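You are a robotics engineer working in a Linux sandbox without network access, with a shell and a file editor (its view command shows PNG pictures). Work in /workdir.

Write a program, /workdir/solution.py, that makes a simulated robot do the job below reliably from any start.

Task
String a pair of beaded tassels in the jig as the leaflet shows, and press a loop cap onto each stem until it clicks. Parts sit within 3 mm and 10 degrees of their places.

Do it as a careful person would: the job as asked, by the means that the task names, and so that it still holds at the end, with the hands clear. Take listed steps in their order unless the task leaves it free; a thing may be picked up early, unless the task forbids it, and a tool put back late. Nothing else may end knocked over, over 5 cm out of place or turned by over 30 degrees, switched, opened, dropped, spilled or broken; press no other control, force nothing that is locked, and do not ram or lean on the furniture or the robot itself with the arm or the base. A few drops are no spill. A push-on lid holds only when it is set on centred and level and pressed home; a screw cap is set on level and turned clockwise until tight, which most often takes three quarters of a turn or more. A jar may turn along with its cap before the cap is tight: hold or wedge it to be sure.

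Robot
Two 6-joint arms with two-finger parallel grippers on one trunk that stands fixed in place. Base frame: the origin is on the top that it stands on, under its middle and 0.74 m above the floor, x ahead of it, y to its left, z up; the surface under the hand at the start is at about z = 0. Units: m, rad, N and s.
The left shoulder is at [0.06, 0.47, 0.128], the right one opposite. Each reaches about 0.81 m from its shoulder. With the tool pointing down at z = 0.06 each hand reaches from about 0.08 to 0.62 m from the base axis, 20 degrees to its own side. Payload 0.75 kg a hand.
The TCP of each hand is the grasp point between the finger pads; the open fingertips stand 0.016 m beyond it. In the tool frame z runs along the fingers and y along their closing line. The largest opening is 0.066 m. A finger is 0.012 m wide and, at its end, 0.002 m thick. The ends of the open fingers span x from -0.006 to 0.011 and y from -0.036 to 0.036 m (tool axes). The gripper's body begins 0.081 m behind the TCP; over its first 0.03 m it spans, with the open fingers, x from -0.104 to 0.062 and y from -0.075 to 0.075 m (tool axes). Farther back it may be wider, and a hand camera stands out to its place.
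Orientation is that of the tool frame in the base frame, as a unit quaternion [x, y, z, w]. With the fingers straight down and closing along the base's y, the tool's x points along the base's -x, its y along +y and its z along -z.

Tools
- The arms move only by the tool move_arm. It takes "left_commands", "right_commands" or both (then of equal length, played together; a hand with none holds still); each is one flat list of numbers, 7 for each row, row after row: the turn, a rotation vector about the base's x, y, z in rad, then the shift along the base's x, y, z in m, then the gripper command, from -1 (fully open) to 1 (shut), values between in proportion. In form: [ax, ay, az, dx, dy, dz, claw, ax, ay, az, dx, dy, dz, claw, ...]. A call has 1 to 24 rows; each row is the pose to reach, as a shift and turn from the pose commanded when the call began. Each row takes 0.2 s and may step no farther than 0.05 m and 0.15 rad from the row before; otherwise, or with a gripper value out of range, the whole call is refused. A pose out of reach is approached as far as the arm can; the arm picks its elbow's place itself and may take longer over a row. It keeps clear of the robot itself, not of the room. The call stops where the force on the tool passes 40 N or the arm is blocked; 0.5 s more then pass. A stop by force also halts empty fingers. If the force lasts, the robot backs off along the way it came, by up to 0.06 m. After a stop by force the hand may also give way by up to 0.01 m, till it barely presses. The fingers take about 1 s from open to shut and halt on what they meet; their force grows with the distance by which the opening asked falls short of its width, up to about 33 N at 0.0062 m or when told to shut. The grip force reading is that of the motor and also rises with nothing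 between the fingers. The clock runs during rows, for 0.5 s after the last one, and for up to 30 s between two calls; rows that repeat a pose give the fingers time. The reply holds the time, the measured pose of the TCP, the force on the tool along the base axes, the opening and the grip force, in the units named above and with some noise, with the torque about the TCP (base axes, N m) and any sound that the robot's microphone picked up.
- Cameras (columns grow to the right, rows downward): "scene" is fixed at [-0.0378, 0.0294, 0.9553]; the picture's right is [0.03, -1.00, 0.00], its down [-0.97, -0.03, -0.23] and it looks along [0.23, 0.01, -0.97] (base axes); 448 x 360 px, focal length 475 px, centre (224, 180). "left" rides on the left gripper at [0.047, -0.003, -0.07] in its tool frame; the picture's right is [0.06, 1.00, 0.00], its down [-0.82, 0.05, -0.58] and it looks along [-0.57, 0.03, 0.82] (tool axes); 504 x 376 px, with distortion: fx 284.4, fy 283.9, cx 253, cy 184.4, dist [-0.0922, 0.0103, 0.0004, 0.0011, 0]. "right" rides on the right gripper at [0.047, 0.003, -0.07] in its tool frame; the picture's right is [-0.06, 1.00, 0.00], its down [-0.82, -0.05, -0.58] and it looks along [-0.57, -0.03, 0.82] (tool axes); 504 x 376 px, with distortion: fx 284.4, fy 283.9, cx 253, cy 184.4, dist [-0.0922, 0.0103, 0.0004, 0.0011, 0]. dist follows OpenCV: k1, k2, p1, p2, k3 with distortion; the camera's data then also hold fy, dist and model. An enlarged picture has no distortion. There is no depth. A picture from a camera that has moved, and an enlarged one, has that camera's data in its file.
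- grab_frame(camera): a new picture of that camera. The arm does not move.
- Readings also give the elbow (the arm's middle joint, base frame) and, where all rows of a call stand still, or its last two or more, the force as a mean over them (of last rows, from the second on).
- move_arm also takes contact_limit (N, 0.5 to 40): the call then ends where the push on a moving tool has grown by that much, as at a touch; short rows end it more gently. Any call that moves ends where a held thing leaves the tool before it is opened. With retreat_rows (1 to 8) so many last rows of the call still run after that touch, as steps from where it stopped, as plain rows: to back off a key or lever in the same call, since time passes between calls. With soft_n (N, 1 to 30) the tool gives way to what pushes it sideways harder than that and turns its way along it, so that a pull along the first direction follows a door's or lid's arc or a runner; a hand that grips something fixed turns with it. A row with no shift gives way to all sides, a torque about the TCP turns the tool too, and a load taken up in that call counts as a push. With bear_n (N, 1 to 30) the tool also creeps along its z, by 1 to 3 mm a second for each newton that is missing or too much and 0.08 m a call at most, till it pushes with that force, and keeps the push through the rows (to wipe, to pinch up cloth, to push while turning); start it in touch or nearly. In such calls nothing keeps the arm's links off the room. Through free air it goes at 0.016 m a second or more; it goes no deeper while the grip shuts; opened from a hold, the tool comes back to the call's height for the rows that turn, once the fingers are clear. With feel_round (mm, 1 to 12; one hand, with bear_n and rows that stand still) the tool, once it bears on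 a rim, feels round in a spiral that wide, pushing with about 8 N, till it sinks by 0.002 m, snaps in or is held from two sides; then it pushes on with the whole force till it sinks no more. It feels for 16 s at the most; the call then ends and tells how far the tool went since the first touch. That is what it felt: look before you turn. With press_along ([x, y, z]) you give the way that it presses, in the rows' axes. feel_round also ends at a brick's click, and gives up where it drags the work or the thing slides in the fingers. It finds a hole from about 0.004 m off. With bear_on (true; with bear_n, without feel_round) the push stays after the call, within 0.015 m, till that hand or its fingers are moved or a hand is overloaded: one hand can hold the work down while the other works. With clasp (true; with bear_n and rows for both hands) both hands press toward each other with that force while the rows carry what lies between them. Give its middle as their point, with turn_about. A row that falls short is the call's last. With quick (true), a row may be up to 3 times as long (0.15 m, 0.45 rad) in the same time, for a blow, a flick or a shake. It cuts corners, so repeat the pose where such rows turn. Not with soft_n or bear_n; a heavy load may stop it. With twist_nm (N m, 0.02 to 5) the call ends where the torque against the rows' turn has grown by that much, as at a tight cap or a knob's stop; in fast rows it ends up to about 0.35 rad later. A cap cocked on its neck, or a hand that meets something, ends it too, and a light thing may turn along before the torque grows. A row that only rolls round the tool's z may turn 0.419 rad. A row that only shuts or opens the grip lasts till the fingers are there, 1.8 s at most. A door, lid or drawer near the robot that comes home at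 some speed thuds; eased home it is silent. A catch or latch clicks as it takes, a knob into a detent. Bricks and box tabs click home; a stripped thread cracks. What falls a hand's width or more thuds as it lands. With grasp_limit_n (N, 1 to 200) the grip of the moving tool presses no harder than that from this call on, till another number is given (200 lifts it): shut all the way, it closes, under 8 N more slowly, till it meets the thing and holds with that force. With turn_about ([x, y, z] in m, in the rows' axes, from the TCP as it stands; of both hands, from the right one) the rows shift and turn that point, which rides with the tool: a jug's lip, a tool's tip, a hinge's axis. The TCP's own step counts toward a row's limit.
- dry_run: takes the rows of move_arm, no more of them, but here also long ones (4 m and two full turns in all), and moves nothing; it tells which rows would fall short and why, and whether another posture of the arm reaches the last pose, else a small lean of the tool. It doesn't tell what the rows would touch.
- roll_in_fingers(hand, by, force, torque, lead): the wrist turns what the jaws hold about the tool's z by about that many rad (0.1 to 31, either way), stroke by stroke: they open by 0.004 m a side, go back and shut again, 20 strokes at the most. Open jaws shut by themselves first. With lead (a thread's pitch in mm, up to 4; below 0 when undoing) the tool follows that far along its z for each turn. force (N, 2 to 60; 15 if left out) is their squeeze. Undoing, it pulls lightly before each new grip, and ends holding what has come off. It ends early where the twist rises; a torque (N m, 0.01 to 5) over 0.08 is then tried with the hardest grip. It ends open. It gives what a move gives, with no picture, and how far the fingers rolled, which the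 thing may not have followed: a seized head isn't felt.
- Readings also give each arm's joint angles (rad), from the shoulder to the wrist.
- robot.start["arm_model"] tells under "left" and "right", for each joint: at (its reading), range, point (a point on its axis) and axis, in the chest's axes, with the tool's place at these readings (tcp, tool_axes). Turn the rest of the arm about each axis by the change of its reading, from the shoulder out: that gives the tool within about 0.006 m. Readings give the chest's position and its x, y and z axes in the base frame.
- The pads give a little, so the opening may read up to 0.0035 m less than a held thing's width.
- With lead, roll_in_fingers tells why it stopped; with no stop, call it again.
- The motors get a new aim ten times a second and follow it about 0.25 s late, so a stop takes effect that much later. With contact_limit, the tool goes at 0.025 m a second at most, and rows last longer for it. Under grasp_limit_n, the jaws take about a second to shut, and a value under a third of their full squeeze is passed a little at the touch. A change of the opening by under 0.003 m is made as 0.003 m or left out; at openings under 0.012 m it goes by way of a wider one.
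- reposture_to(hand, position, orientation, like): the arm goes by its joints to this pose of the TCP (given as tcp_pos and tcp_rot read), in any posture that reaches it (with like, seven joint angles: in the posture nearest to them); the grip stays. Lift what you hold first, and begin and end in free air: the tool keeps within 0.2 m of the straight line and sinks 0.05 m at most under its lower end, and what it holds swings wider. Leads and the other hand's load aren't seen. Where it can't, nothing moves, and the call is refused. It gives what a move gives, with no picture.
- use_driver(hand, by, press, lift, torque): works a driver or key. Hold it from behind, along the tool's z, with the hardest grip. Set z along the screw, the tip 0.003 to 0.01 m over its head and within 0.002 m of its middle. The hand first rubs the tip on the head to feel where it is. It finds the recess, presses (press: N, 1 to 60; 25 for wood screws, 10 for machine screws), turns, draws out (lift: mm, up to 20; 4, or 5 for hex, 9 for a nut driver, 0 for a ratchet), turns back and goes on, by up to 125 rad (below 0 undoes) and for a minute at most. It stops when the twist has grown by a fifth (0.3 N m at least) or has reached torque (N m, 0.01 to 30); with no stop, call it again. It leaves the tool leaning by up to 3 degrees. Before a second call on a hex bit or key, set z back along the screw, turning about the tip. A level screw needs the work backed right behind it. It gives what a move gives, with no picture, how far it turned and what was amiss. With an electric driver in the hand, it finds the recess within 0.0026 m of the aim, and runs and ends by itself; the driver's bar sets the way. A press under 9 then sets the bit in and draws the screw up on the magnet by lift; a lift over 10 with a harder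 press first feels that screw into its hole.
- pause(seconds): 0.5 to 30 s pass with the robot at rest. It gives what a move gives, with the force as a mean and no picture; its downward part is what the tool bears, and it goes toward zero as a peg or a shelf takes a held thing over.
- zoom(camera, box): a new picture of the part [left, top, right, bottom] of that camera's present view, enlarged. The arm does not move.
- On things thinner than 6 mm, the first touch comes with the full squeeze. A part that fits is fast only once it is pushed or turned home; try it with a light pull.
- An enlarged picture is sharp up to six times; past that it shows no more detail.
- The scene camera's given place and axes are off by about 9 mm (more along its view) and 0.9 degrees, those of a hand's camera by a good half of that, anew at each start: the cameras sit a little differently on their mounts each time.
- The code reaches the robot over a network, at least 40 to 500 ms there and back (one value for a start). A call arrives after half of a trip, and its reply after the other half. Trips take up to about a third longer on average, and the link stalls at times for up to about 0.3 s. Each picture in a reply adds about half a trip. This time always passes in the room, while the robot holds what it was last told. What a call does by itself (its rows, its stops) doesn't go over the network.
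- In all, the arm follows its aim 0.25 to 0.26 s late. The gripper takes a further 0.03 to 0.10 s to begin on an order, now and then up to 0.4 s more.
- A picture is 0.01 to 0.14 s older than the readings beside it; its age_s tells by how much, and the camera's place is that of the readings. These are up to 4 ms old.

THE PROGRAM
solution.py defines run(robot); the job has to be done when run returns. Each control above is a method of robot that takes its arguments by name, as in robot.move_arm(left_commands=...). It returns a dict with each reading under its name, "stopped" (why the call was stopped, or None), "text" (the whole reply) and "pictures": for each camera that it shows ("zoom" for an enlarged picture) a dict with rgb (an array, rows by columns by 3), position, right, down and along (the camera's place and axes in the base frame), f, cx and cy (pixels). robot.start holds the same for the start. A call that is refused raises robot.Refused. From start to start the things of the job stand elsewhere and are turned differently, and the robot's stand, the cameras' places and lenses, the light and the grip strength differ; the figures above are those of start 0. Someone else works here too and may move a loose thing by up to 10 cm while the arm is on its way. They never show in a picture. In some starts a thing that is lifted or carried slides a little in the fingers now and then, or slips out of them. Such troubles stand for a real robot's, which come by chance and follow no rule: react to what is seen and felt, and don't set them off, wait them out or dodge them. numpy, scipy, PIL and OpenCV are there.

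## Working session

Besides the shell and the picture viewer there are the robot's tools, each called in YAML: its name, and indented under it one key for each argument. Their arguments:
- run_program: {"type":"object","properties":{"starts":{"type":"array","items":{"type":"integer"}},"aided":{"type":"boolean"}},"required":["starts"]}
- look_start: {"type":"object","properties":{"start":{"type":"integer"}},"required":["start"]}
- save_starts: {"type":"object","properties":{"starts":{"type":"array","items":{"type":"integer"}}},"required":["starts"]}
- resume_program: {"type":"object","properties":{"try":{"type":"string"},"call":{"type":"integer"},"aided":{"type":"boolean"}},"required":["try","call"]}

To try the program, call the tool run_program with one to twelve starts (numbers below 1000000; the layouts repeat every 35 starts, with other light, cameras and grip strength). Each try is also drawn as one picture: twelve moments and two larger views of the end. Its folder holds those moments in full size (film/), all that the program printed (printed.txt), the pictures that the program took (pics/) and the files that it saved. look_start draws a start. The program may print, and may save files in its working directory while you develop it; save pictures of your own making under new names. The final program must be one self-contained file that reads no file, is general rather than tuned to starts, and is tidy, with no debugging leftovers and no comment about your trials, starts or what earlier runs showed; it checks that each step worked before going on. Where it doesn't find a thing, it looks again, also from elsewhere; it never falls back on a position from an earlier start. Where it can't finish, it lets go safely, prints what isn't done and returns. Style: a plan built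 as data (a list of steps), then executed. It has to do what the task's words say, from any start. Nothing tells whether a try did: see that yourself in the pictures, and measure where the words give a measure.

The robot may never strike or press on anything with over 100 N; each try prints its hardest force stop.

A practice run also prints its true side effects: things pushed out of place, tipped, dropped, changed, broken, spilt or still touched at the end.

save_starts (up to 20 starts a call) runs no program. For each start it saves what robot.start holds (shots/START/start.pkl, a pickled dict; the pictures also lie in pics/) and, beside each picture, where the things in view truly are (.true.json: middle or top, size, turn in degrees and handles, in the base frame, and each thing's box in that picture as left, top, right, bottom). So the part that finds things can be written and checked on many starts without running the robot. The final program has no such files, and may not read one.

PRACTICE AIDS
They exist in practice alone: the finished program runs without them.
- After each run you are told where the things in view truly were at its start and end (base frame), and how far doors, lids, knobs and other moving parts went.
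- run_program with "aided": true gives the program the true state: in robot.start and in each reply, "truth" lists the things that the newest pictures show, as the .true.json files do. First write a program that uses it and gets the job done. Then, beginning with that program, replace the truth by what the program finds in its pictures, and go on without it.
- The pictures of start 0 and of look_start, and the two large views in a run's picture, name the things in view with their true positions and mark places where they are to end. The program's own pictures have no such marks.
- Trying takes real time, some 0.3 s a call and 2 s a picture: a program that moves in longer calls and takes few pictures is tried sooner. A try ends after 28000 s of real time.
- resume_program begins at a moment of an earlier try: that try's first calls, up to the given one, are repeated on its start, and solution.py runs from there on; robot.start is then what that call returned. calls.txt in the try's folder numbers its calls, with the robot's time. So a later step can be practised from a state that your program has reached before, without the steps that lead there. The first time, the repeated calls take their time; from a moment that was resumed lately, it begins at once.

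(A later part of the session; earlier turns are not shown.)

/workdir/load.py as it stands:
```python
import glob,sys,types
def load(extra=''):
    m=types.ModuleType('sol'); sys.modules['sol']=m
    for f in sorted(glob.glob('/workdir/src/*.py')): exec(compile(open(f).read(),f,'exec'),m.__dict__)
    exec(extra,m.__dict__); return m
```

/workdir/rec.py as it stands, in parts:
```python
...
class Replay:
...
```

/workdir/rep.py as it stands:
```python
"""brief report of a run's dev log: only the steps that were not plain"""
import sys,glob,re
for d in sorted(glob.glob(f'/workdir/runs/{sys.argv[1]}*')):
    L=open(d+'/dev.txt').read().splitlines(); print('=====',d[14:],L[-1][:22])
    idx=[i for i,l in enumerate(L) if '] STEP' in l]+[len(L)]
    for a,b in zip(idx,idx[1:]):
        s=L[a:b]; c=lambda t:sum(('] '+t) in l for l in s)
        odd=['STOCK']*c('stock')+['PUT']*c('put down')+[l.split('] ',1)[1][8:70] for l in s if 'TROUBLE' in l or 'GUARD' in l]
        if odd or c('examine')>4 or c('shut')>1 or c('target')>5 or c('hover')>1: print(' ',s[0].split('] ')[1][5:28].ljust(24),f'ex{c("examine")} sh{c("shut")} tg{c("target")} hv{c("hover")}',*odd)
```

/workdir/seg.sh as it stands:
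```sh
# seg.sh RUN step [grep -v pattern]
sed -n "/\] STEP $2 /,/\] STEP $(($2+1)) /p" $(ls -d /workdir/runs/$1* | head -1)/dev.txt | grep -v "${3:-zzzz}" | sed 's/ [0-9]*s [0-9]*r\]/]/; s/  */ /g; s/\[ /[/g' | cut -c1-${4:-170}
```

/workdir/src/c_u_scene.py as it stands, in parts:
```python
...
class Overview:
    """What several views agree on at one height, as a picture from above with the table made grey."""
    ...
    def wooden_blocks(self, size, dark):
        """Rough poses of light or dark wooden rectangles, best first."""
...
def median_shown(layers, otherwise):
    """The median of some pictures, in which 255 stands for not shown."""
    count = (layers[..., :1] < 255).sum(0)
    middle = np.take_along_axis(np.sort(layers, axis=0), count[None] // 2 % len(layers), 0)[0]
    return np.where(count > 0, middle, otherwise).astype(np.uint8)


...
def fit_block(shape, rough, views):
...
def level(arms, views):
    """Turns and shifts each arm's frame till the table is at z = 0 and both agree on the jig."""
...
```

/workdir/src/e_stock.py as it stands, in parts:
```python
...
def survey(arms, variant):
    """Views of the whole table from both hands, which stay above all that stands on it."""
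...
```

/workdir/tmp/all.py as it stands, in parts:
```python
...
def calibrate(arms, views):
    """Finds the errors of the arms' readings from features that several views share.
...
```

run_program:
  starts: [37,39,40,42,43,44,45,46,48,49,53,51]
  aided: true

```text
start 37: the program ran to its end; ended at 904 s after 570 calls; force stops 0; side effects: none; picture: runs/022_start37/film.png
truly, at the start (base frame, m): tassel jig middle [0.247, -0.012, 0.021], turned -180.0 degrees; pink tassel middle [0.359, 0.261, 0.09], turned 90.0 degrees; brass bell cap middle [0.303, 0.261, 0.016], turned 90.0 degrees; pink silk ball middle [0.359, 0.205, 0.02], turned 90.0 degrees; stone spacer middle [0.18, 0.253, 0.005], turned 1.0 degrees; green drum bead middle [0.231, 0.097, 0.01], turned -1.0 degrees; stone spacer middle [0.361, 0.164, 0.013], turned -74.0 degrees; pearl bead middle [0.25, 0.246, 0.015], turned -4.0 degrees; pink tassel middle [0.359, -0.281, 0.09], turned 90.0 degrees; brass bell cap middle [0.303, -0.281, 0.016], turned 90.0 degrees; pink silk ball middle [0.343, -0.212, 0.02], turned 172.0 degrees; stone spacer middle [0.242, -0.127, 0.005], turned 135.0 degrees; green drum bead middle [0.232, -0.305, 0.019], turned 10.0 degrees; stone spacer middle [0.213, -0.185, 0.008], turned 8.0 degrees; pearl bead middle [0.308, -0.316, 0.007], turned -17.0 degrees; brass loop cap middle [0.234, 0.176, 0.015], turned 42.0 degrees
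truly, at the end (base frame, m): tassel jig middle [0.247, -0.012, 0.021], turned -180.0 degrees; pink tassel middle [0.198, -0.012, 0.096], turned 67.0 degrees; brass bell cap middle [0.198, -0.012, 0.084], turned 27.0 degrees; pink silk ball middle [0.198, -0.013, 0.103], turned 42.0 degrees; stone spacer middle [0.198, -0.013, 0.15], turned -29.0 degrees; green drum bead middle [0.198, -0.013, 0.135], turned 67.0 degrees; stone spacer middle [0.198, -0.012, 0.119], turned -113.0 degrees; pearl bead middle [0.197, -0.012, 0.162], turned -24.0 degrees; pink tassel middle [0.298, -0.012, 0.096], turned 77.0 degrees; brass bell cap middle [0.297, -0.011, 0.084], turned -70.0 degrees; pink silk ball middle [0.298, -0.012, 0.103], turned 146.0 degrees; stone spacer middle [0.298, -0.012, 0.119], turned 78.0 degrees; green drum bead middle [0.298, -0.012, 0.135], turned -30.0 degrees; stone spacer middle [0.297, -0.012, 0.15], turned -15.0 degrees; pearl bead middle [0.298, -0.012, 0.162], turned -73.0 degrees; brass loop cap middle [0.198, -0.012, 0.182], turned 180.0 degrees
Both tassels are strung and both caps have clicked.

start 39: the program ran to its end; ended at 312 s after 176 calls; force stops 0; side effects: tassel is still touched; picture: runs/022_start39/film.png
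truly, at the start (base frame, m): tassel jig middle [0.248, 0.149, 0.021], turned 166.0 degrees; pink tassel middle [0.309, 0.361, 0.09], turned 90.0 degrees; brass bell cap middle [0.253, 0.361, 0.016], turned 90.0 degrees; pink silk ball middle [0.312, 0.293, 0.02], turned 76.0 degrees; stone spacer middle [0.197, 0.305, 0.013], turned 90.0 degrees; green drum bead middle [0.271, 0.323, 0.019], turned -74.0 degrees; stone spacer middle [0.332, 0.232, 0.013], turned -22.0 degrees; pearl bead middle [0.041, 0.308, 0.007], turned -52.0 degrees; pink tassel middle [0.309, -0.181, 0.09], turned 90.0 degrees; brass bell cap middle [0.253, -0.181, 0.016], turned 90.0 degrees; pink silk ball middle [0.197, -0.125, 0.02], turned 90.0 degrees; stone spacer middle [0.197, -0.069, 0.013], turned 90.0 degrees; green drum bead middle [0.38, -0.044, 0.011], turned -154.0 degrees; stone spacer middle [0.333, -0.138, 0.013], turned -162.0 degrees; pearl bead middle [0.335, -0.102, 0.015], turned 100.0 degrees; brass loop cap middle [0.178, 0.235, 0.015], turned -61.0 degrees
truly, at the end (base frame, m): tassel jig middle [0.248, 0.149, 0.021], turned 166.0 degrees; pink tassel middle [0.199, 0.161, 0.096], turned 42.0 degrees; brass bell cap middle [0.253, 0.361, 0.016], turned 90.0 degrees; pink silk ball middle [0.312, 0.293, 0.02], turned 76.0 degrees; stone spacer middle [0.197, 0.305, 0.013], turned 90.0 degrees; green drum bead middle [0.271, 0.323, 0.019], turned -73.0 degrees; stone spacer middle [0.332, 0.232, 0.013], turned -22.0 degrees; pearl bead middle [0.041, 0.308, 0.007], turned -52.0 degrees; pink tassel middle [0.386, -0.171, 0.156], turned 76.0 degrees; brass bell cap middle [0.253, -0.181, 0.016], turned 90.0 degrees; pink silk ball middle [0.197, -0.125,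 0.02], turned 90.0 degrees; stone spacer middle [0.197, -0.069, 0.013], turned 90.0 degrees; green drum bead middle [0.38, -0.044, 0.011], turned -154.0 degrees; stone spacer middle [0.333, -0.138, 0.013], turned -162.0 degrees; pearl bead middle [0.335, -0.102, 0.015], turned 100.0 degrees; brass loop cap middle [0.179, 0.235, 0.015], turned 26.0 degrees
Trouble on the right stem: the tassel does not lie in the fingers as it should.
Trouble on the right stem: the tassel does not lie in the fingers as it should.
Trouble on the right stem: the tassel does not lie in the fingers as it should.
Trouble on the right stem: the tassel does not lie in the fingers as it should.
Trouble on the right stem: the tassel does not lie in the fingers as it should.
Trouble on the right stem: the tassel does not lie in the fingers as it should.
Trouble on the right stem: the tassel does not lie in the fingers as it should.
GUARD

start 40: the program ran to its end; ended at 739 s after 480 calls; force stops 0; side effects: none; picture: runs/022_start40/film.png
truly, at the start (base frame, m): tassel jig middle [0.21, -0.02, 0.021], turned 175.0 degrees; pink tassel middle [0.309, 0.261, 0.09], turned 90.0 degrees; brass bell cap middle [0.253, 0.261, 0.016], turned 90.0 degrees; pink silk ball middle [0.309, 0.205, 0.02], turned 90.0 degrees; stone spacer middle [0.131, 0.205, 0.005], turned 4.0 degrees; green drum bead middle [0.197, 0.261, 0.019], turned 90.0 degrees; stone spacer middle [0.309, 0.149, 0.013], turned 90.0 degrees; pearl bead middle [0.062, 0.227, 0.007], turned 95.0 degrees; pink tassel middle [0.31, -0.284, 0.09], turned 90.0 degrees; brass bell cap middle [0.254, -0.284, 0.016], turned 90.0 degrees; pink silk ball middle [0.213, -0.196, 0.02], turned -80.0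 degrees; stone spacer middle [0.178, -0.125, 0.005], turned -130.0 degrees; green drum bead middle [0.327, -0.244, 0.019], turned -175.0 degrees; stone spacer middle [0.309, -0.172, 0.013], turned 90.0 degrees; pearl bead middle [0.191, -0.295, 0.015], turned 145.0 degrees; brass loop cap middle [0.266, 0.113, 0.007], turned -172.0 degrees
truly, at the end (base frame, m): tassel jig middle [0.21, -0.02, 0.021], turned 176.0 degrees; pink tassel middle [0.16, -0.016, 0.096], turned 64.0 degrees; brass bell cap middle [0.159, -0.016, 0.084], turned 61.0 degrees; pink silk ball middle [0.161, -0.016, 0.103], turned 93.0 degrees; stone spacer middle [0.16, -0.016, 0.15], turned 8.0 degrees; green drum bead middle [0.16, -0.016, 0.135], turned 91.0 degrees; stone spacer middle [0.16, -0.016, 0.119], turned 85.0 degrees; pearl bead middle [0.16, -0.016, 0.162], turned 92.0 degrees; pink tassel middle [0.259, -0.024, 0.096], turned 106.0 degrees; brass bell cap middle [0.259, -0.024, 0.084], turned 104.0 degrees; pink silk ball middle [0.26, -0.024, 0.103], turned -101.0 degrees; stone spacer middle [0.259, -0.024, 0.15], turned -132.0 degrees; green drum bead middle [0.259, -0.023, 0.135], turned -118.0 degrees; stone spacer middle [0.26, -0.024, 0.119], turned 115.0 degrees; pearl bead middle [0.26, -0.023, 0.162], turned 142.0 degrees; brass loop cap middle [0.16, -0.016, 0.182], turned -4.0 degrees
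Both tassels are strung and both caps have clicked.

start 42: the program ran to its end; ended at 704 s after 462 calls; force stops 0; side effects: none; picture: runs/022_start42/film.png
truly, at the start (base frame, m): tassel jig middle [0.185, 0.005, 0.021], turned 114.0 degrees; pink tassel middle [0.309, 0.261, 0.09], turned 90.0 degrees; brass bell cap middle [0.301, 0.098, 0.008], turned 53.0 degrees; pink silk ball middle [0.309, 0.205, 0.02], turned 90.0 degrees; green drum bead middle [0.212, 0.274, 0.019], turned -81.0 degrees; stone spacer middle [0.318, 0.155, 0.013], turned 144.0 degrees; pearl bead middle [0.255, 0.224, 0.015], turned 169.0 degrees; pink tassel middle [0.309, -0.281, 0.09], turned 90.0 degrees; brass bell cap middle [0.253, -0.281, 0.016], turned 90.0 degrees; pink silk ball middle [0.197, -0.225, 0.02], turned 90.0 degrees; stone spacer middle [0.213, -0.168, 0.013], turned 177.0 degrees; green drum bead middle [0.33, -0.228, 0.019], turned 46.0 degrees; stone spacer middle [0.331, -0.144, 0.013], turned 103.0 degrees; pearl bead middle [0.197, -0.281, 0.015], turned 90.0 degrees; brass loop cap middle [0.176, -0.166, 0.015], turned -112.0 degrees; red drum bead middle [0.253, -0.169, 0.019], turned 90.0 degrees
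truly, at the end (base frame, m): tassel jig middle [0.185, 0.005, 0.021], turned 114.0 degrees; pink tassel middle [0.165, 0.051, 0.096], turned -22.0 degrees; brass bell cap middle [0.166, 0.051, 0.084], turned -31.0 degrees; pink silk ball middle [0.166, 0.051, 0.103], turned -19.0 degrees; stone spacer middle [0.165, 0.05, 0.15], turned -178.0 degrees; green drum bead middle [0.165, 0.05, 0.135], turned -163.0 degrees; stone spacer middle [0.165, 0.051, 0.119], turned 57.0 degrees; pearl bead middle [0.165, 0.05, 0.162], turned 70.0 degrees; pink tassel middle [0.205, -0.041, 0.096], turned 156.0 degrees; brass bell cap middle [0.205, -0.041, 0.084], turned 114.0 degrees; pink silk ball middle [0.205, -0.041, 0.103], turned 108.0 degrees; stone spacer middle [0.206, -0.041, 0.119], turned 180.0 degrees; green drum bead middle [0.206, -0.041, 0.135], turned 72.0 degrees; stone spacer middle [0.205, -0.04, 0.15], turned 115.0 degrees; pearl bead middle [0.206, -0.041, 0.162], turned 105.0 degrees; brass loop cap middle [0.165, 0.051, 0.183], turned 114.0 degrees
Both tassels are strung and both caps have clicked.

start 43: the program ran to its end; ended at 881 s after 517 calls; force stops 0; side effects: none; picture: runs/022_start43/film.png
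truly, at the start (base frame, m): tassel jig middle [0.215, 0.082, 0.021], turned -169.0 degrees; pink tassel middle [0.309, 0.311, 0.09], turned 90.0 degrees; brass bell cap middle [0.253, 0.311, 0.016], turned 90.0 degrees; pink silk ball middle [0.309, 0.255, 0.02], turned 90.0 degrees; stone spacer middle [0.219, 0.271, 0.013], turned 176.0 degrees; green drum bead middle [0.197, 0.311, 0.019], turned 90.0 degrees; stone spacer middle [0.309, 0.199, 0.013], turned 90.0 degrees; pearl bead middle [0.072, 0.256, 0.007], turned -140.0 degrees; pink tassel middle [0.309, -0.231, 0.09], turned 90.0 degrees; brass bell cap middle [0.253, -0.231, 0.016], turned 90.0 degrees; pink silk ball middle [0.197, -0.175, 0.02], turned 90.0 degrees; stone spacer middle [0.229, -0.083, 0.005], turned -9.0 degrees; green drum bead middle [0.143, -0.065, 0.011], turned 162.0 degrees; stone spacer middle [0.319, -0.175, 0.013], turned -54.0 degrees; pearl bead middle [0.141, -0.244, 0.008], turned -130.0 degrees; brass loop cap middle [0.219, 0.217, 0.015], turned 3.0 degrees
truly, at the end (base frame, m): tassel jig middle [0.215, 0.082, 0.021], turned -169.0 degrees; pink tassel middle [0.264, 0.091, 0.096], turned 60.0 degrees; brass bell cap middle [0.264, 0.091, 0.084], turned 60.0 degrees; pink silk ball middle [0.264, 0.091, 0.103], turned 97.0 degrees; stone spacer middle [0.264, 0.092, 0.119], turned 169.0 degrees; green drum bead middle [0.264, 0.092, 0.135], turned 75.0 degrees; stone spacer middle [0.264, 0.092, 0.15], turned 75.0 degrees; pearl bead middle [0.264, 0.091, 0.162], turned -109.0 degrees; pink tassel middle [0.166, 0.073, 0.096], turned 84.0 degrees; brass bell cap middle [0.167, 0.073, 0.084], turned 2.0 degrees; pink silk ball middle [0.167, 0.073, 0.103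], turned -62.0 degrees; stone spacer middle [0.166, 0.073, 0.15], turned 142.0 degrees; green drum bead middle [0.167, 0.073, 0.135], turned 113.0 degrees; stone spacer middle [0.167, 0.073, 0.119], turned -134.0 degrees; pearl bead middle [0.166, 0.073, 0.162], turned -20.0 degrees; brass loop cap middle [0.264, 0.091, 0.182], turned -169.0 degrees
Both tassels are strung and both caps have clicked.

start 44: the program ran to its end; ended at 1071 s after 523 calls; force stops 0; side effects: none; picture: runs/022_start44/film.png
truly, at the start (base frame, m): tassel jig middle [0.326, 0.074, 0.021], turned -23.0 degrees; pink tassel middle [0.359, 0.361, 0.09], turned 90.0 degrees; brass bell cap middle [0.303, 0.361, 0.016], turned 90.0 degrees; pink silk ball middle [0.424, 0.306, 0.012], turned 118.0 degrees; stone spacer middle [0.125, 0.343, 0.005], turned 121.0 degrees; green drum bead middle [0.249, 0.374, 0.019], turned 162.0 degrees; stone spacer middle [0.359, 0.249, 0.013], turned 90.0 degrees; pearl bead middle [0.185, 0.322, 0.007], turned 61.0 degrees; pink tassel middle [0.359, -0.168, 0.09], turned 95.0 degrees; brass bell cap middle [0.289, -0.19, 0.016], turned 171.0 degrees; pink silk ball middle [0.283, -0.115, 0.02], turned 156.0 degrees; stone spacer middle [0.238, -0.065, 0.013], turned 95.0 degrees; green drum bead middle [0.354, -0.112, 0.019], turned 95.0 degrees; stone spacer middle [0.35, -0.056, 0.013], turned 95.0 degrees; pearl bead middle [0.248, -0.177, 0.015], turned 95.0 degrees; brass loop cap middle [0.354, 0.194, 0.007], turned -44.0 degrees
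truly, at the end (base frame, m): tassel jig middle [0.326, 0.074, 0.021], turned -23.0 degrees; pink tassel middle [0.28, 0.094, 0.096], turned 55.0 degrees; brass bell cap middle [0.28, 0.094, 0.084], turned 58.0 degrees; pink silk ball middle [0.279, 0.094, 0.103], turned 94.0 degrees; stone spacer middle [0.28, 0.094, 0.15], turned 74.0 degrees; green drum bead middle [0.28, 0.094, 0.135], turned 125.0 degrees; stone spacer middle [0.28, 0.094, 0.119], turned 56.0 degrees; pearl bead middle [0.28, 0.094, 0.162], turned 32.0 degrees; pink tassel middle [0.372, 0.054, 0.096], turned -123.0 degrees; brass bell cap middle [0.372, 0.054, 0.084], turned 67.0 degrees; pink silk ball middle [0.372, 0.054, 0.103], turned 127.0 degrees; stone spacer middle [0.372, 0.054, 0.119], turned 47.0 degrees; green drum bead middle [0.372, 0.055, 0.135], turned 110.0 degrees; stone spacer middle [0.372, 0.054, 0.15], turned 110.0 degrees; pearl bead middle [0.371, 0.054, 0.162], turned 123.0 degrees; brass loop cap middle [0.28, 0.094, 0.182], turned -23.0 degrees
Trouble on the right stem: there is no way to string the tassel as it is held.
Both tassels are strung and both caps have clicked.

start 45: the program ran to its end; ended at 847 s after 521 calls; force stops 0; side effects: none; picture: runs/022_start45/film.png
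truly, at the start (base frame, m): tassel jig middle [0.275, -0.002, 0.021], turned 175.0 degrees; pink tassel middle [0.309, 0.311, 0.09], turned 90.0 degrees; brass bell cap middle [0.253, 0.311, 0.016], turned 90.0 degrees; pink silk ball middle [0.322, 0.265, 0.02], turned 123.0 degrees; stone spacer middle [0.117, 0.285, 0.005], turned -34.0 degrees; green drum bead middle [0.174, 0.355, 0.01], turned -1.0 degrees; stone spacer middle [0.329, 0.221, 0.013], turned -49.0 degrees; pearl bead middle [0.253, 0.255, 0.015], turned 90.0 degrees; pink tassel middle [0.309, -0.231, 0.09], turned 90.0 degrees; brass bell cap middle [0.238, -0.239, 0.016], turned -69.0 degrees; pink silk ball middle [0.184, -0.164, 0.02], turned -42.0 degrees; stone spacer middle [0.22, -0.104, 0.013], turned -170.0 degrees; green drum bead middle [0.328, -0.191, 0.019], turned -128.0 degrees; stone spacer middle [0.342, -0.114, 0.009], turned -76.0 degrees; pearl bead middle [0.197, -0.231, 0.015], turned 90.0 degrees; brass loop cap middle [0.197, 0.199, 0.02], turned 90.0 degrees
truly, at the end (base frame, m): tassel jig middle [0.275, -0.002, 0.021], turned 175.0 degrees; pink tassel middle [0.225, 0.002, 0.096], turned 78.0 degrees; brass bell cap middle [0.225, 0.003, 0.084], turned 62.0 degrees; pink silk ball middle [0.225, 0.003, 0.103], turned 78.0 degrees; stone spacer middle [0.224, 0.002, 0.15], turned -48.0 degrees; green drum bead middle [0.224, 0.002, 0.135], turned 173.0 degrees; stone spacer middle [0.224, 0.003, 0.119], turned -76.0 degrees; pearl bead middle [0.225, 0.003, 0.162], turned 46.0 degrees; pink tassel middle [0.325, -0.005, 0.096], turned 75.0 degrees; brass bell cap middle [0.325, -0.005, 0.084], turned -140.0 degrees; pink silk ball middle [0.325, -0.005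, 0.103], turned 86.0 degrees; stone spacer middle [0.325, -0.005, 0.119], turned -94.0 degrees; green drum bead middle [0.325, -0.005, 0.135], turned 114.0 degrees; stone spacer middle [0.325, -0.005, 0.15], turned -51.0 degrees; pearl bead middle [0.325, -0.006, 0.162], turned -37.0 degrees; brass loop cap middle [0.225, 0.002, 0.182], turned 175.0 degrees
Looking again: the jig is not to be seen.
Both tassels are strung and both caps have clicked.

start 46: the program ran to its end; ended at 902 s after 511 calls; force stops 0; side effects: none; picture: runs/022_start46/film.png
truly, at the start (base frame, m): tassel jig middle [0.188, -0.025, 0.021], turned 131.0 degrees; pink tassel middle [0.309, 0.261, 0.09], turned 90.0 degrees; brass bell cap middle [0.253, 0.261, 0.016], turned 90.0 degrees; pink silk ball middle [0.309, 0.205, 0.02], turned 90.0 degrees; stone spacer middle [0.165, 0.21, 0.009], turned -166.0 degrees; green drum bead middle [0.214, 0.202, 0.019], turned -131.0 degrees; stone spacer middle [0.309, 0.149, 0.013], turned 90.0 degrees; pearl bead middle [0.253, 0.205, 0.015], turned 90.0 degrees; pink tassel middle [0.309, -0.281, 0.09], turned 90.0 degrees; brass bell cap middle [0.253, -0.281, 0.016], turned 90.0 degrees; pink silk ball middle [0.197, -0.225, 0.02], turned 90.0 degrees; stone spacer middle [0.181, -0.135, 0.008], turned 161.0 degrees; green drum bead middle [0.314, -0.233, 0.02], turned -130.0 degrees; stone spacer middle [0.309, -0.169, 0.013], turned 90.0 degrees; pearl bead middle [0.197, -0.281, 0.015], turned 90.0 degrees; brass loop cap middle [0.194, 0.123, 0.015], turned -3.0 degrees
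truly, at the end (base frame, m): tassel jig middle [0.188, -0.025, 0.021], turned 131.0 degrees; pink tassel middle [0.155, 0.013, 0.096], turned 103.0 degrees; brass bell cap middle [0.155, 0.012, 0.084], turned 71.0 degrees; pink silk ball middle [0.155, 0.013, 0.103], turned 33.0 degrees; stone spacer middle [0.155, 0.012, 0.15], turned -109.0 degrees; green drum bead middle [0.155, 0.012, 0.135], turned -154.0 degrees; stone spacer middle [0.155, 0.012, 0.119], turned 62.0 degrees; pearl bead middle [0.155, 0.013, 0.162], turned 61.0 degrees; pink tassel middle [0.221, -0.063, 0.096], turned 117.0 degrees; brass bell cap middle [0.221, -0.063, 0.084], turned 100.0 degrees; pink silk ball middle [0.221, -0.063, 0.103], turned 100.0 degrees; stone spacer middle [0.221, -0.063, 0.15], turned -179.0 degrees; green drum bead middle [0.221, -0.063, 0.135], turned -102.0 degrees; stone spacer middle [0.221, -0.063, 0.119], turned 109.0 degrees; pearl bead middle [0.221, -0.062, 0.162], turned 109.0 degrees; brass loop cap middle [0.155, 0.013, 0.182], turned -49.0 degrees
Trouble on the right stem: the loop cap does not lie in the fingers as it should.
Both tassels are strung and both caps have clicked.

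start 48: the program ran to its end; ended at 723 s after 476 calls; force stops 0; side effects: none; picture: runs/022_start48/film.png
truly, at the start (base frame, m): tassel jig middle [0.248, -0.012, 0.021], turned 133.0 degrees; pink tassel middle [0.359, 0.261, 0.09], turned 90.0 degrees; brass bell cap middle [0.314, 0.251, 0.016], turned -170.0 degrees; pink silk ball middle [0.359, 0.205, 0.02], turned 90.0 degrees; stone spacer middle [0.225, 0.24, 0.013], turned -157.0 degrees; green drum bead middle [0.244, 0.28, 0.019], turned 62.0 degrees; stone spacer middle [0.359, 0.149, 0.013], turned 90.0 degrees; pearl bead middle [0.303, 0.205, 0.015], turned 90.0 degrees; pink tassel middle [0.359, -0.281, 0.09], turned 90.0 degrees; brass bell cap middle [0.299, -0.297, 0.016], turned -27.0 degrees; pink silk ball middle [0.247, -0.225, 0.02], turned 90.0 degrees; stone spacer middle [0.247, -0.169, 0.013], turned 90.0 degrees; green drum bead middle [0.385, -0.227, 0.019], turned 131.0 degrees; stone spacer middle [0.211, -0.281, 0.005], turned -162.0 degrees; pearl bead middle [0.249, -0.305, 0.015], turned -18.0 degrees; brass loop cap middle [0.252, 0.124, 0.015], turned -159.0 degrees
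truly, at the end (base frame, m): tassel jig middle [0.248, -0.012, 0.021], turned 133.0 degrees; pink tassel middle [0.214, 0.024, 0.096], turned 28.0 degrees; brass bell cap middle [0.214, 0.023, 0.084], turned 167.0 degrees; pink silk ball middle [0.214, 0.025, 0.103], turned 56.0 degrees; stone spacer middle [0.214, 0.024, 0.119], turned -177.0 degrees; green drum bead middle [0.214, 0.024, 0.135], turned 33.0 degrees; stone spacer middle [0.214, 0.023, 0.15], turned 64.0 degrees; pearl bead middle [0.214, 0.024, 0.162], turned 75.0 degrees; pink tassel middle [0.282, -0.048, 0.096], turned 131.0 degrees; brass bell cap middle [0.283, -0.048, 0.084], turned -14.0 degrees; pink silk ball middle [0.283, -0.048, 0.103], turned 94.0 degrees; stone spacer middle [0.283, -0.048, 0.15], turned 92.0 degrees; green drum bead middle [0.282, -0.048, 0.135], turned 155.0 degrees; pearl bead middle [0.283, -0.048, 0.162], turned -3.0 degrees; brass loop cap middle [0.214, 0.024, 0.182], turned 133.0 degrees; brass loop cap middle [0.283, -0.048, 0.182], turned 133.0 degrees
Both tassels are strung and both caps have clicked.

start 49: the program ran to its end; ended at 884 s after 536 calls; force stops 0; side effects: none; picture: runs/022_start49/film.png
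truly, at the start (base frame, m): tassel jig middle [0.253, -0.076, 0.021], turned -86.0 degrees; pink tassel middle [0.359, 0.211, 0.09], turned 90.0 degrees; brass bell cap middle [0.273, 0.231, 0.016], turned 179.0 degrees; pink silk ball middle [0.372, 0.032, 0.012], turned -25.0 degrees; stone spacer middle [0.23, 0.169, 0.013], turned 72.0 degrees; green drum bead middle [0.204, 0.223, 0.01], turned -90.0 degrees; stone spacer middle [0.385, 0.117, 0.013], turned -64.0 degrees; pearl bead middle [0.303, 0.155, 0.015], turned 90.0 degrees; pink tassel middle [0.359, -0.331, 0.09], turned 90.0 degrees; brass bell cap middle [0.303, -0.331, 0.016], turned 90.0 degrees; pink silk ball middle [0.247, -0.275, 0.02], turned 90.0 degrees; stone spacer middle [0.285, -0.273, 0.013], turned 92.0 degrees; green drum bead middle [0.381, -0.283, 0.019], turned -42.0 degrees; stone spacer middle [0.395, -0.187, 0.005], turned -9.0 degrees; pearl bead middle [0.195, -0.353, 0.007], turned 170.0 degrees; brass loop cap middle [0.286, 0.056, 0.007], turned -146.0 degrees
truly, at the end (base frame, m): tassel jig middle [0.253, -0.076, 0.021], turned -86.0 degrees; pink tassel middle [0.25, -0.026, 0.096], turned 105.0 degrees; brass bell cap middle [0.25, -0.026, 0.084], turned 151.0 degrees; pink silk ball middle [0.25, -0.025, 0.103], turned -28.0 degrees; stone spacer middle [0.25, -0.026, 0.119], turned 55.0 degrees; green drum bead middle [0.251, -0.026, 0.135], turned -136.0 degrees; stone spacer middle [0.25, -0.026, 0.15], turned -66.0 degrees; pearl bead middle [0.25, -0.026, 0.162], turned 41.0 degrees; pink tassel middle [0.257, -0.126, 0.096], turned 117.0 degrees; brass bell cap middle [0.257, -0.125, 0.084], turned 117.0 degrees; pink silk ball middle [0.256, -0.126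, 0.103], turned 110.0 degrees; stone spacer middle [0.257, -0.126, 0.119], turned 112.0 degrees; green drum bead middle [0.256, -0.126, 0.135], turned -14.0 degrees; stone spacer middle [0.257, -0.126, 0.15], turned 3.0 degrees; pearl bead middle [0.257, -0.126, 0.162], turned -177.0 degrees; brass loop cap middle [0.25, -0.026, 0.182], turned 93.0 degrees
Looking again: the jig is not to be seen.
Both tassels are strung and both caps have clicked.

start 53: the program ran to its end; ended at 836 s after 528 calls; force stops 0; side effects: none; picture: runs/022_start53/film.png
truly, at the start (base frame, m): tassel jig middle [0.192, 0.069, 0.021], turned 29.0 degrees; pink tassel middle [0.309, 0.361, 0.09], turned 90.0 degrees; brass bell cap middle [0.189, 0.234, 0.016], turned -33.0 degrees; pink silk ball middle [0.309, 0.305, 0.02], turned 90.0 degrees; stone spacer middle [0.197, 0.322, 0.013], turned -66.0 degrees; green drum bead middle [0.197, 0.361, 0.019], turned 90.0 degrees; stone spacer middle [0.309, 0.249, 0.013], turned 90.0 degrees; pink tassel middle [0.309, -0.181, 0.09], turned 90.0 degrees; brass bell cap middle [0.253, -0.181, 0.016], turned 90.0 degrees; pink silk ball middle [0.197, -0.125, 0.02], turned 90.0 degrees; stone spacer middle [0.292, -0.03, 0.005], turned -133.0 degrees; green drum bead middle [0.153, -0.076, 0.01], turned 91.0 degrees; stone spacer middle [0.322, -0.12, 0.013], turned 91.0 degrees; pearl bead middle [0.19, -0.237, 0.007], turned -102.0 degrees; brass loop cap middle [0.278, 0.194, 0.007], turned 123.0 degrees; brass loop cap middle [0.253, -0.125, 0.02], turned 90.0 degrees
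truly, at the end (base frame, m): tassel jig middle [0.192, 0.069, 0.021], turned 29.0 degrees; pink tassel middle [0.236, 0.093, 0.096], turned 64.0 degrees; brass bell cap middle [0.235, 0.093, 0.084], turned -30.0 degrees; pink silk ball middle [0.235, 0.093, 0.103], turned 63.0 degrees; stone spacer middle [0.235, 0.093, 0.119], turned -81.0 degrees; green drum bead middle [0.236, 0.093, 0.135], turned 73.0 degrees; stone spacer middle [0.235, 0.093, 0.15], turned 58.0 degrees; pearl bead middle [0.149, 0.045, 0.162], turned 18.0 degrees; pink tassel middle [0.148, 0.045, 0.096], turned 178.0 degrees; brass bell cap middle [0.149, 0.045, 0.084], turned 33.0 degrees; pink silk ball middle [0.148, 0.045, 0.103], turned -28.0 degrees; stone spacer middle [0.148, 0.045, 0.15], turned 107.0 degrees; green drum bead middle [0.148, 0.045, 0.135], turned -83.0 degrees; stone spacer middle [0.148, 0.045, 0.119], turned 28.0 degrees; pearl bead middle [0.236, 0.093, 0.162], turned 152.0 degrees; brass loop cap middle [0.236, 0.093, 0.182], turned 29.0 degrees
Both tassels are strung and both caps have clicked.

start 51: the program ran to its end; ended at 947 s after 555 calls; force stops 0; side effects: none; picture: runs/022_start51/film.png
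truly, at the start (base frame, m): tassel jig middle [0.321, -0.06, 0.021], turned 179.0 degrees; pink tassel middle [0.359, 0.261, 0.09], turned 90.0 degrees; brass bell cap middle [0.303, 0.261, 0.016], turned 90.0 degrees; pink silk ball middle [0.197, 0.328, 0.012], turned 76.0 degrees; stone spacer middle [0.247, 0.205, 0.013], turned 90.0 degrees; green drum bead middle [0.266, 0.278, 0.019], turned 81.0 degrees; stone spacer middle [0.359, 0.149, 0.013], turned 90.0 degrees; pink tassel middle [0.359, -0.281, 0.09], turned 90.0 degrees; brass bell cap middle [0.303, -0.281, 0.016], turned 90.0 degrees; pink silk ball middle [0.233, -0.223, 0.02], turned 87.0 degrees; stone spacer middle [0.309, -0.21, 0.013], turned -175.0 degrees; green drum bead middle [0.375, -0.188, 0.019], turned 8.0 degrees; stone spacer middle [0.388, -0.133, 0.005], turned 125.0 degrees; pearl bead middle [0.247, -0.281, 0.015], turned 90.0 degrees; brass loop cap middle [0.233, 0.115, 0.01], turned -108.0 degrees; brass loop cap middle [0.229, -0.111, 0.007], turned -79.0 degrees
truly, at the end (base frame, m): tassel jig middle [0.321, -0.06, 0.021], turned 179.0 degrees; pink tassel middle [0.271, -0.058, 0.096], turned 41.0 degrees; brass bell cap middle [0.27, -0.059, 0.084], turned -47.0 degrees; pink silk ball middle [0.27, -0.059, 0.103], turned 140.0 degrees; stone spacer middle [0.27, -0.059, 0.119], turned 114.0 degrees; green drum bead middle [0.27, -0.059, 0.135], turned 150.0 degrees; stone spacer middle [0.271, -0.058, 0.15], turned 114.0 degrees; pearl bead middle [0.271, -0.058, 0.162], turned 154.0 degrees; pink tassel middle [0.372, -0.061, 0.096], turned 10.0 degrees; brass bell cap middle [0.372, -0.061, 0.084], turned -90.0 degrees; pink silk ball middle [0.371,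 -0.06, 0.103], turned 13.0 degrees; stone spacer middle [0.371, -0.06, 0.119], turned 37.0 degrees; green drum bead middle [0.371, -0.06, 0.135], turned -71.0 degrees; stone spacer middle [0.371, -0.06, 0.15], turned 33.0 degrees; pearl bead middle [0.371, -0.06, 0.162], turned 64.0 degrees; brass loop cap middle [0.372, -0.061, 0.183], turned 1.0 degrees
Both tassels are strung and both caps have clicked.
```

```bash
cd /workdir; python3 rep.py 022 | cut -c1-200; sh seg.sh 022_start39 1 xxx 200 | head -40; cat show.sh
```

```text
===== 022_start37 [569 899s 1843r] targe
  10 set the stone spacer  ex3 sh1 tg3 hv1 STOCK
  12 set the pearl in pla  ex1 sh1 tg9 hv3
===== 022_start39 [176 311s 624r] GUARD
  1 set the tassel in pla  ex10 sh7 tg0 hv0 PUT PUT PUT PUT PUT PUT the tassel does not lie in the fingers as it should the tassel does not lie in the fingers as it should the tassel does not lie in t
===== 022_start40 [479 735s 1644r] targe
===== 022_start42 [461 700s 1595r] targe
===== 022_start43 [516 876s 1781r] targe
  2 set the bell cap in p  ex1 sh1 tg5 hv2
===== 022_start44 [522 1064s 1969r] targ
  1 set the tassel in pla  ex2 sh2 tg3 hv1 PUT there is no way to string the tassel as it is held
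===== 022_start45 [520 842s 1708r] targe
===== 022_start46 [510 897s 1823r] targe
  3 set the bell cap in p  ex1 sh1 tg5 hv2
  14 set the loop cap on   ex2 sh2 tg3 hv1 PUT the loop cap does not lie in the fingers as it should
===== 022_start48 [475 719s 1621r] targe
===== 022_start49 [535 880s 1783r] targe
===== 022_start51 [554 943s 1905r] targe
  11 set the stone spacer  ex2 sh1 tg5 hv2
  14 set the loop cap on   ex4 sh1 tg4 hv1 STOCK
===== 022_start53 [527 831s 1742r] targe
  12 set the pearl in pla  ex3 sh2 tg3 hv1
  13 set the pearl in pla  ex4 sh1 tg3 hv1 STOCK
[64] STEP 1 set the tassel in place 1
[64] pick tassel [304.8 -185.8 37.3] known False right direct True cost 12.1
[67] examine tassel #9 0.68 at [304.7 -185.2 39.7] moved [-0.1 0.6 2.4] tilt 0 [('pink', 4, 5, 50, 0)] {'tasse': 42, 'silk ': 27} 1 pink
[67] pick tassel [304.7 -185.2 39.7] known True right direct True cost 12.1
[70] grasp miss [-0.7 -0.3 0.3] cost 12.1 jaws 21 tilt 35 pitch 35 spot [-45.9 0. 79.3]
[71] shut opening 1.4 force 26.4 
[73] held tassel #10 0.06 at [-47.1 -0.2 79.4] moved [-1.4 0.3 -0.7] turned 1 pitch 35 roll -0 
[73] TROUBLE the tassel does not lie in the fingers as it should
[80] put down tassel [378.9 -179.5 34.3]
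[80] pick tassel [378.9 -179.5 34.3] known False right direct True cost 11.8
[82] examine tassel #11 0.70 at [376. -178.5 28.7] moved [-2.9 1. -5.6] tilt 2 [('pink', 5, 6, 53, 0)] {'tasse': 39} 1 pink
[82] pick tassel [376. -178.5 28.7] known True right direct True cost 12.3
[84] examine tassel #12 0.62 at [377. -178.7 28.5] moved [1. -0.2 -0.2] tilt 2 [('pink', 4, 6, 53, 0)] {'tasse': 42} 2 pink
[84] pick tassel [377. -178.7 28.5] known True right direct True cost 12.1
[88] grasp miss [-0.5 1.1 0.2] cost 12.1 jaws 21 tilt 35 pitch 35 spot [-45.9 0. 79.3]
[89] shut opening 1.0 force 26.6 
[91] held tassel #13 0.05 at [-46.1 0.4 80. ] moved [0.3 -0.1 0.2] turned 0 pitch 35 roll -0 
[91] TROUBLE the tassel does not lie in the fingers as it should
[99] put down tassel [379.7 -179.7 35.3]
[99] pick tassel [379.7 -179.7 35.3] known False right direct True cost 11.8
[101] examine tassel #14 0.62 at [377.7 -178.2 29.4] moved [-2. 1.4 -5.9] tilt 3 [('pink', 5, 5, 53, 0)] {'tasse': 38} 1 pink
[101] pick tassel [377.7 -178.2 29.4] known True right direct True cost 12.2
[103] examine tassel #15 0.60 at [379.2 -179. 29.3] moved [1.5 -0.8 -0.1] tilt 2 [('pink', 4, 6, 53, 0)] {'tasse': 34} 2 pink
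[103] pick tassel [379.2 -179. 29.3] known True right direct True cost 12.1
[106] grasp miss [-0. -0.7 0.6] cost 12.1 jaws 21 tilt 35 pitch 35 spot [-45.9 0. 79.3]
[107] shut opening 1.4 force 26.2 
[109] held tassel #16 0.06 at [-46.2 -0.4 79.8] moved [-0.2 0.3 -0.2] turned 0 pitch 35 roll 0 
[109] TROUBLE the tassel does not lie in the fingers as it should
[116] put down tassel [379. -180.4 33.8]
[116] pick tassel [379. -180.4 33.8] known False right direct True cost 11.8
[118] examine tassel #17 0.61 at [374.8 -179.3 28.6] moved [-4.2 1.1 -5.2] tilt 3 [('pink', 5, 5, 53, 0)] {'tasse': 34} 1 pink
[118] pick tassel [374.8 -179.3 28.6] known True right direct True cost 12.3
[120] examine tassel #18 0.60 at [376.2 -180.3 28.6] moved [1.4 -1. 0. ] tilt 2 [('pink', 4, 7, 53, 0)] {'tasse': 33} 2 pink
[120] pick tassel [376.2 -180.3 28.6] known True right direct True cost 12.2
[123] grasp miss [-0. -0.4 -0. ] cost 12.2 jaws 21 tilt 35 pitch 35 spot [-45.9 0. 79.3]
[124] shut opening 1.0 force 26.4 
[126] held tassel #19 0.07 at [-46.6 0.6 78.9] moved [-0.5 -0.4 -0.5] turned 1 pitch 36 roll -0 
[126] TROUBLE the tassel does not lie in the fingers as it should
[133] put down tassel [380.1 -179. 35.3]
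[133] pick tassel [380.1 -179. 35.3] known False right direct True cost 11.8
# show.sh RUNPREFIX [first last] : montage of the dev pictures
cd /workdir; d=$(ls -d runs/$1* | tail -1); python3 - $d ${2:-0} ${3:-999} <<'P'
import sys,glob; from mont import mont
F=[f for f in sorted(glob.glob(sys.argv[1]+'/d[0-9]*.jpg')) if int(sys.argv[2])<=int(f.split('/')[-1][1:4])<=int(sys.argv[3])]
mont(F,'tmp/m.png',min(7,len(F)))
P
```

```bash
cd /workdir && sh show.sh 022_start39 1 14; grep -h "held tassel" runs/02[12]*/dev.txt | awk '{for(i=1;i<=NF;i++) if($i=="pitch") print $(i+1), $7}' | sort -n | awk '{a[$1]=a[$1]" "$2} END{for(k in a) print k, a[k]}' | sort -n | cut -c1-150
```

```text
-1  0.28
3  0.38
4  0.32 0.32 0.33 0.33 0.34 0.34 0.34 0.34 0.35 0.36 0.37 0.37
5  0.26 0.28 0.29 0.30 0.31 0.31 0.31 0.31 0.32 0.32 0.32 0.32 0.32 0.33 0.34 0.34 0.34 0.34 0.34 0.35 0.35 0.35 0.35 0.36 0.36 0.37 0.37 0.37 0.37 0.
6  0.24 0.28 0.29 0.29 0.30 0.30 0.30 0.31 0.31 0.31 0.31 0.31 0.31 0.32 0.32 0.32 0.33 0.33 0.33 0.33 0.33 0.33 0.33 0.34 0.34 0.34 0.34 0.34 0.34 0.
7  0.32 0.32 0.35 0.36 0.36 0.36 0.36 0.37 0.37 0.37 0.38 0.38 0.38 0.39 0.39
8  0.33 0.34 0.34 0.35 0.36 0.36 0.36 0.37 0.38
9  0.31 0.34
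10  0.25 0.29 0.30 0.30 0.31 0.31 0.32 0.32 0.35
11  0.23 0.27
14  0.27 0.30 0.30
15  0.27 0.33
17  0.27
18  0.30
19  0.35 0.36
20  0.25 0.26 0.33 0.37
35  0.05 0.05 0.05 0.06 0.06 0.06
36  0.07
```

View /workdir/tmp/m.png

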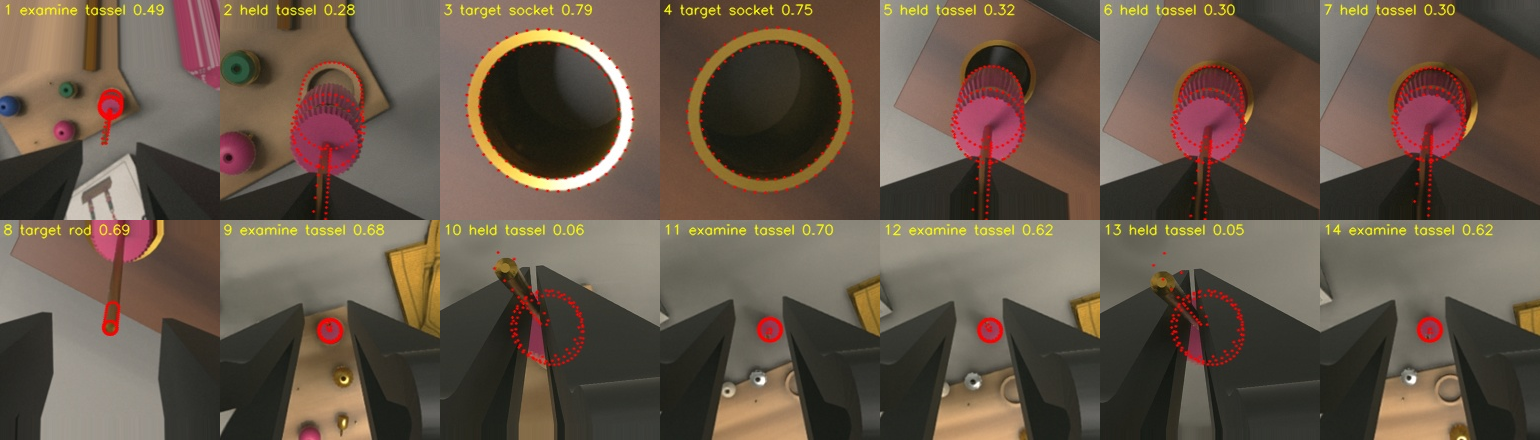

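```bash
cd /workdir && head -4 runs/022_start45/dev.txt | cut -c1-200; head -4 runs/022_start49/dev.txt | cut -c1-200; cat > tmp/jig.py <<'EOF'
from load import load
S=load(); from sol import *
import sol,rec,sys,glob,pickle
sol.DEV=lambda *a:None
np.set_printoptions(precision=3,suppress=True,linewidth=200)
ims=[]
for run in sys.argv[1:]:
    r=rec.Replay(glob.glob(f'runs/{run}')[0]); arms=[Arm(r,h) for h in HANDS]; models=[a.kinematics for a in arms]
    views=survey(arms,0); f,ag=calibrate(models,views); print(run,ag,[t['centre'] for t in r.start['truth'] if 'jig' in t['name']])
    for stage in range(2):
        o=Overview(views,JIG_SIZE[2],3*MM)
        for rough in o.wooden_blocks(JIG_SIZE,True)[:4]:
            x=fit_block(JIG,rough,views); print('  ',rough.position,np.arctan2(rough.axes[1,0],rough.axes[0,0])/DEG,'->',x.position,round(x.score,2))
        ims.append(cv2.resize(median_shown(o.layers,120)[::-1,::-1,::-1],None,fx=2,fy=2))
        try: print(level(models,views))
        except Trouble as t: print(t); break
cv2.imwrite('tmp/m.png',np.vstack(ims[:3]))
EOF
PYTHONPATH=.:$PYTHONPATH python3 tmp/jig.py 022_start45 022_start49
```

```text
[40 45s 79r] cal [np.int64(1465), np.int64(1438)]
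[79 100s 225r] cal [np.int64(4874), np.int64(4266)]
[79 100s 335r] stock jig [275.9  -2.7  39.8] yaw 175 off [ 0.9 -0.7  0. ] tasse(310,-232)1.0 silk (324,265)1.0 tasse(310,311)1.0 silk (185,-166)1.0 bell (255,311)1.0 bell (239,-241)1.0 spare(254,199)1
[79 100s 335r] STEP 0 set the tassel in place 0
[40 45s 80r] cal [np.int64(2592), np.int64(1086)]
[80 100s 228r] cal [np.int64(7500), np.int64(3380)]
[80 100s 354r] stock jig [252.5 -77.2  40.2] yaw 93 off [-0.5 -1.2  0. ] tasse(362,210)1.0 silk (374,28)1.0 tasse(356,-334)1.0 silk (245,-276)1.0 drum (379,-285)1.0 bell (300,-333)1.0 bell (276,231)1.
[80 100s 354r] STEP 0 set the tassel in place 0
022_start45 [np.int64(1465), np.int64(1438)] [[0.275, -0.002, 0.021]]
   [ 0.448 -0.086  0.04 ] 100.0 -> [ 0.444 -0.096  0.044] 0.18
   [ 0.274 -0.023  0.04 ] 176.0 -> [ 0.275 -0.003  0.042] 0.66
   [0.208 0.256 0.04 ] 88.0 -> [0.205 0.253 0.024] 0.16
   [ 0.208 -0.185  0.04 ] 92.0 -> [ 0.213 -0.181  0.052] 0.07
[-0.001  0.006 -0.001 -0.     0.     0.   ]
   [ 0.448 -0.092  0.04 ] 100.0 -> [ 0.446 -0.096  0.04 ] 0.17
   [ 0.274 -0.026  0.04 ] 176.0 -> [ 0.275 -0.009  0.04 ] 0.3
   [0.208 0.259 0.04 ] 88.0 -> [0.205 0.254 0.025] 0.16
   [ 0.208 -0.185  0.04 ] 92.0 -> [ 0.214 -0.186  0.052] 0.1
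the jig is not to be seen
022_start49 [np.int64(2592), np.int64(1086)] [[0.253, -0.076, 0.021]]
   [ 0.253 -0.083  0.04 ] 92.0 -> [ 0.252 -0.077  0.041] 0.64
   [ 0.493 -0.113  0.04 ] 88.0 -> [ 0.488 -0.121  0.041] 0.21
   [0.253 0.163 0.04 ] 92.0 -> [0.254 0.162 0.028] 0.11
   [ 0.25  -0.278  0.04 ] 88.0 -> [ 0.249 -0.274  0.028] 0.17
[-0.005  0.002 -0.001 -0.     0.001  0.   ]
   [ 0.25  -0.044  0.04 ] 92.0 -> [ 0.252 -0.057  0.039] 0.29
   [ 0.493 -0.113  0.04 ] 88.0 -> [ 0.489 -0.12   0.039] 0.21
   [0.253 0.166 0.04 ] 92.0 -> [0.254 0.165 0.032] 0.12
   [ 0.25  -0.278  0.04 ] 88.0 -> [ 0.25  -0.274  0.027] 0.18
the jig is not to be seen
```

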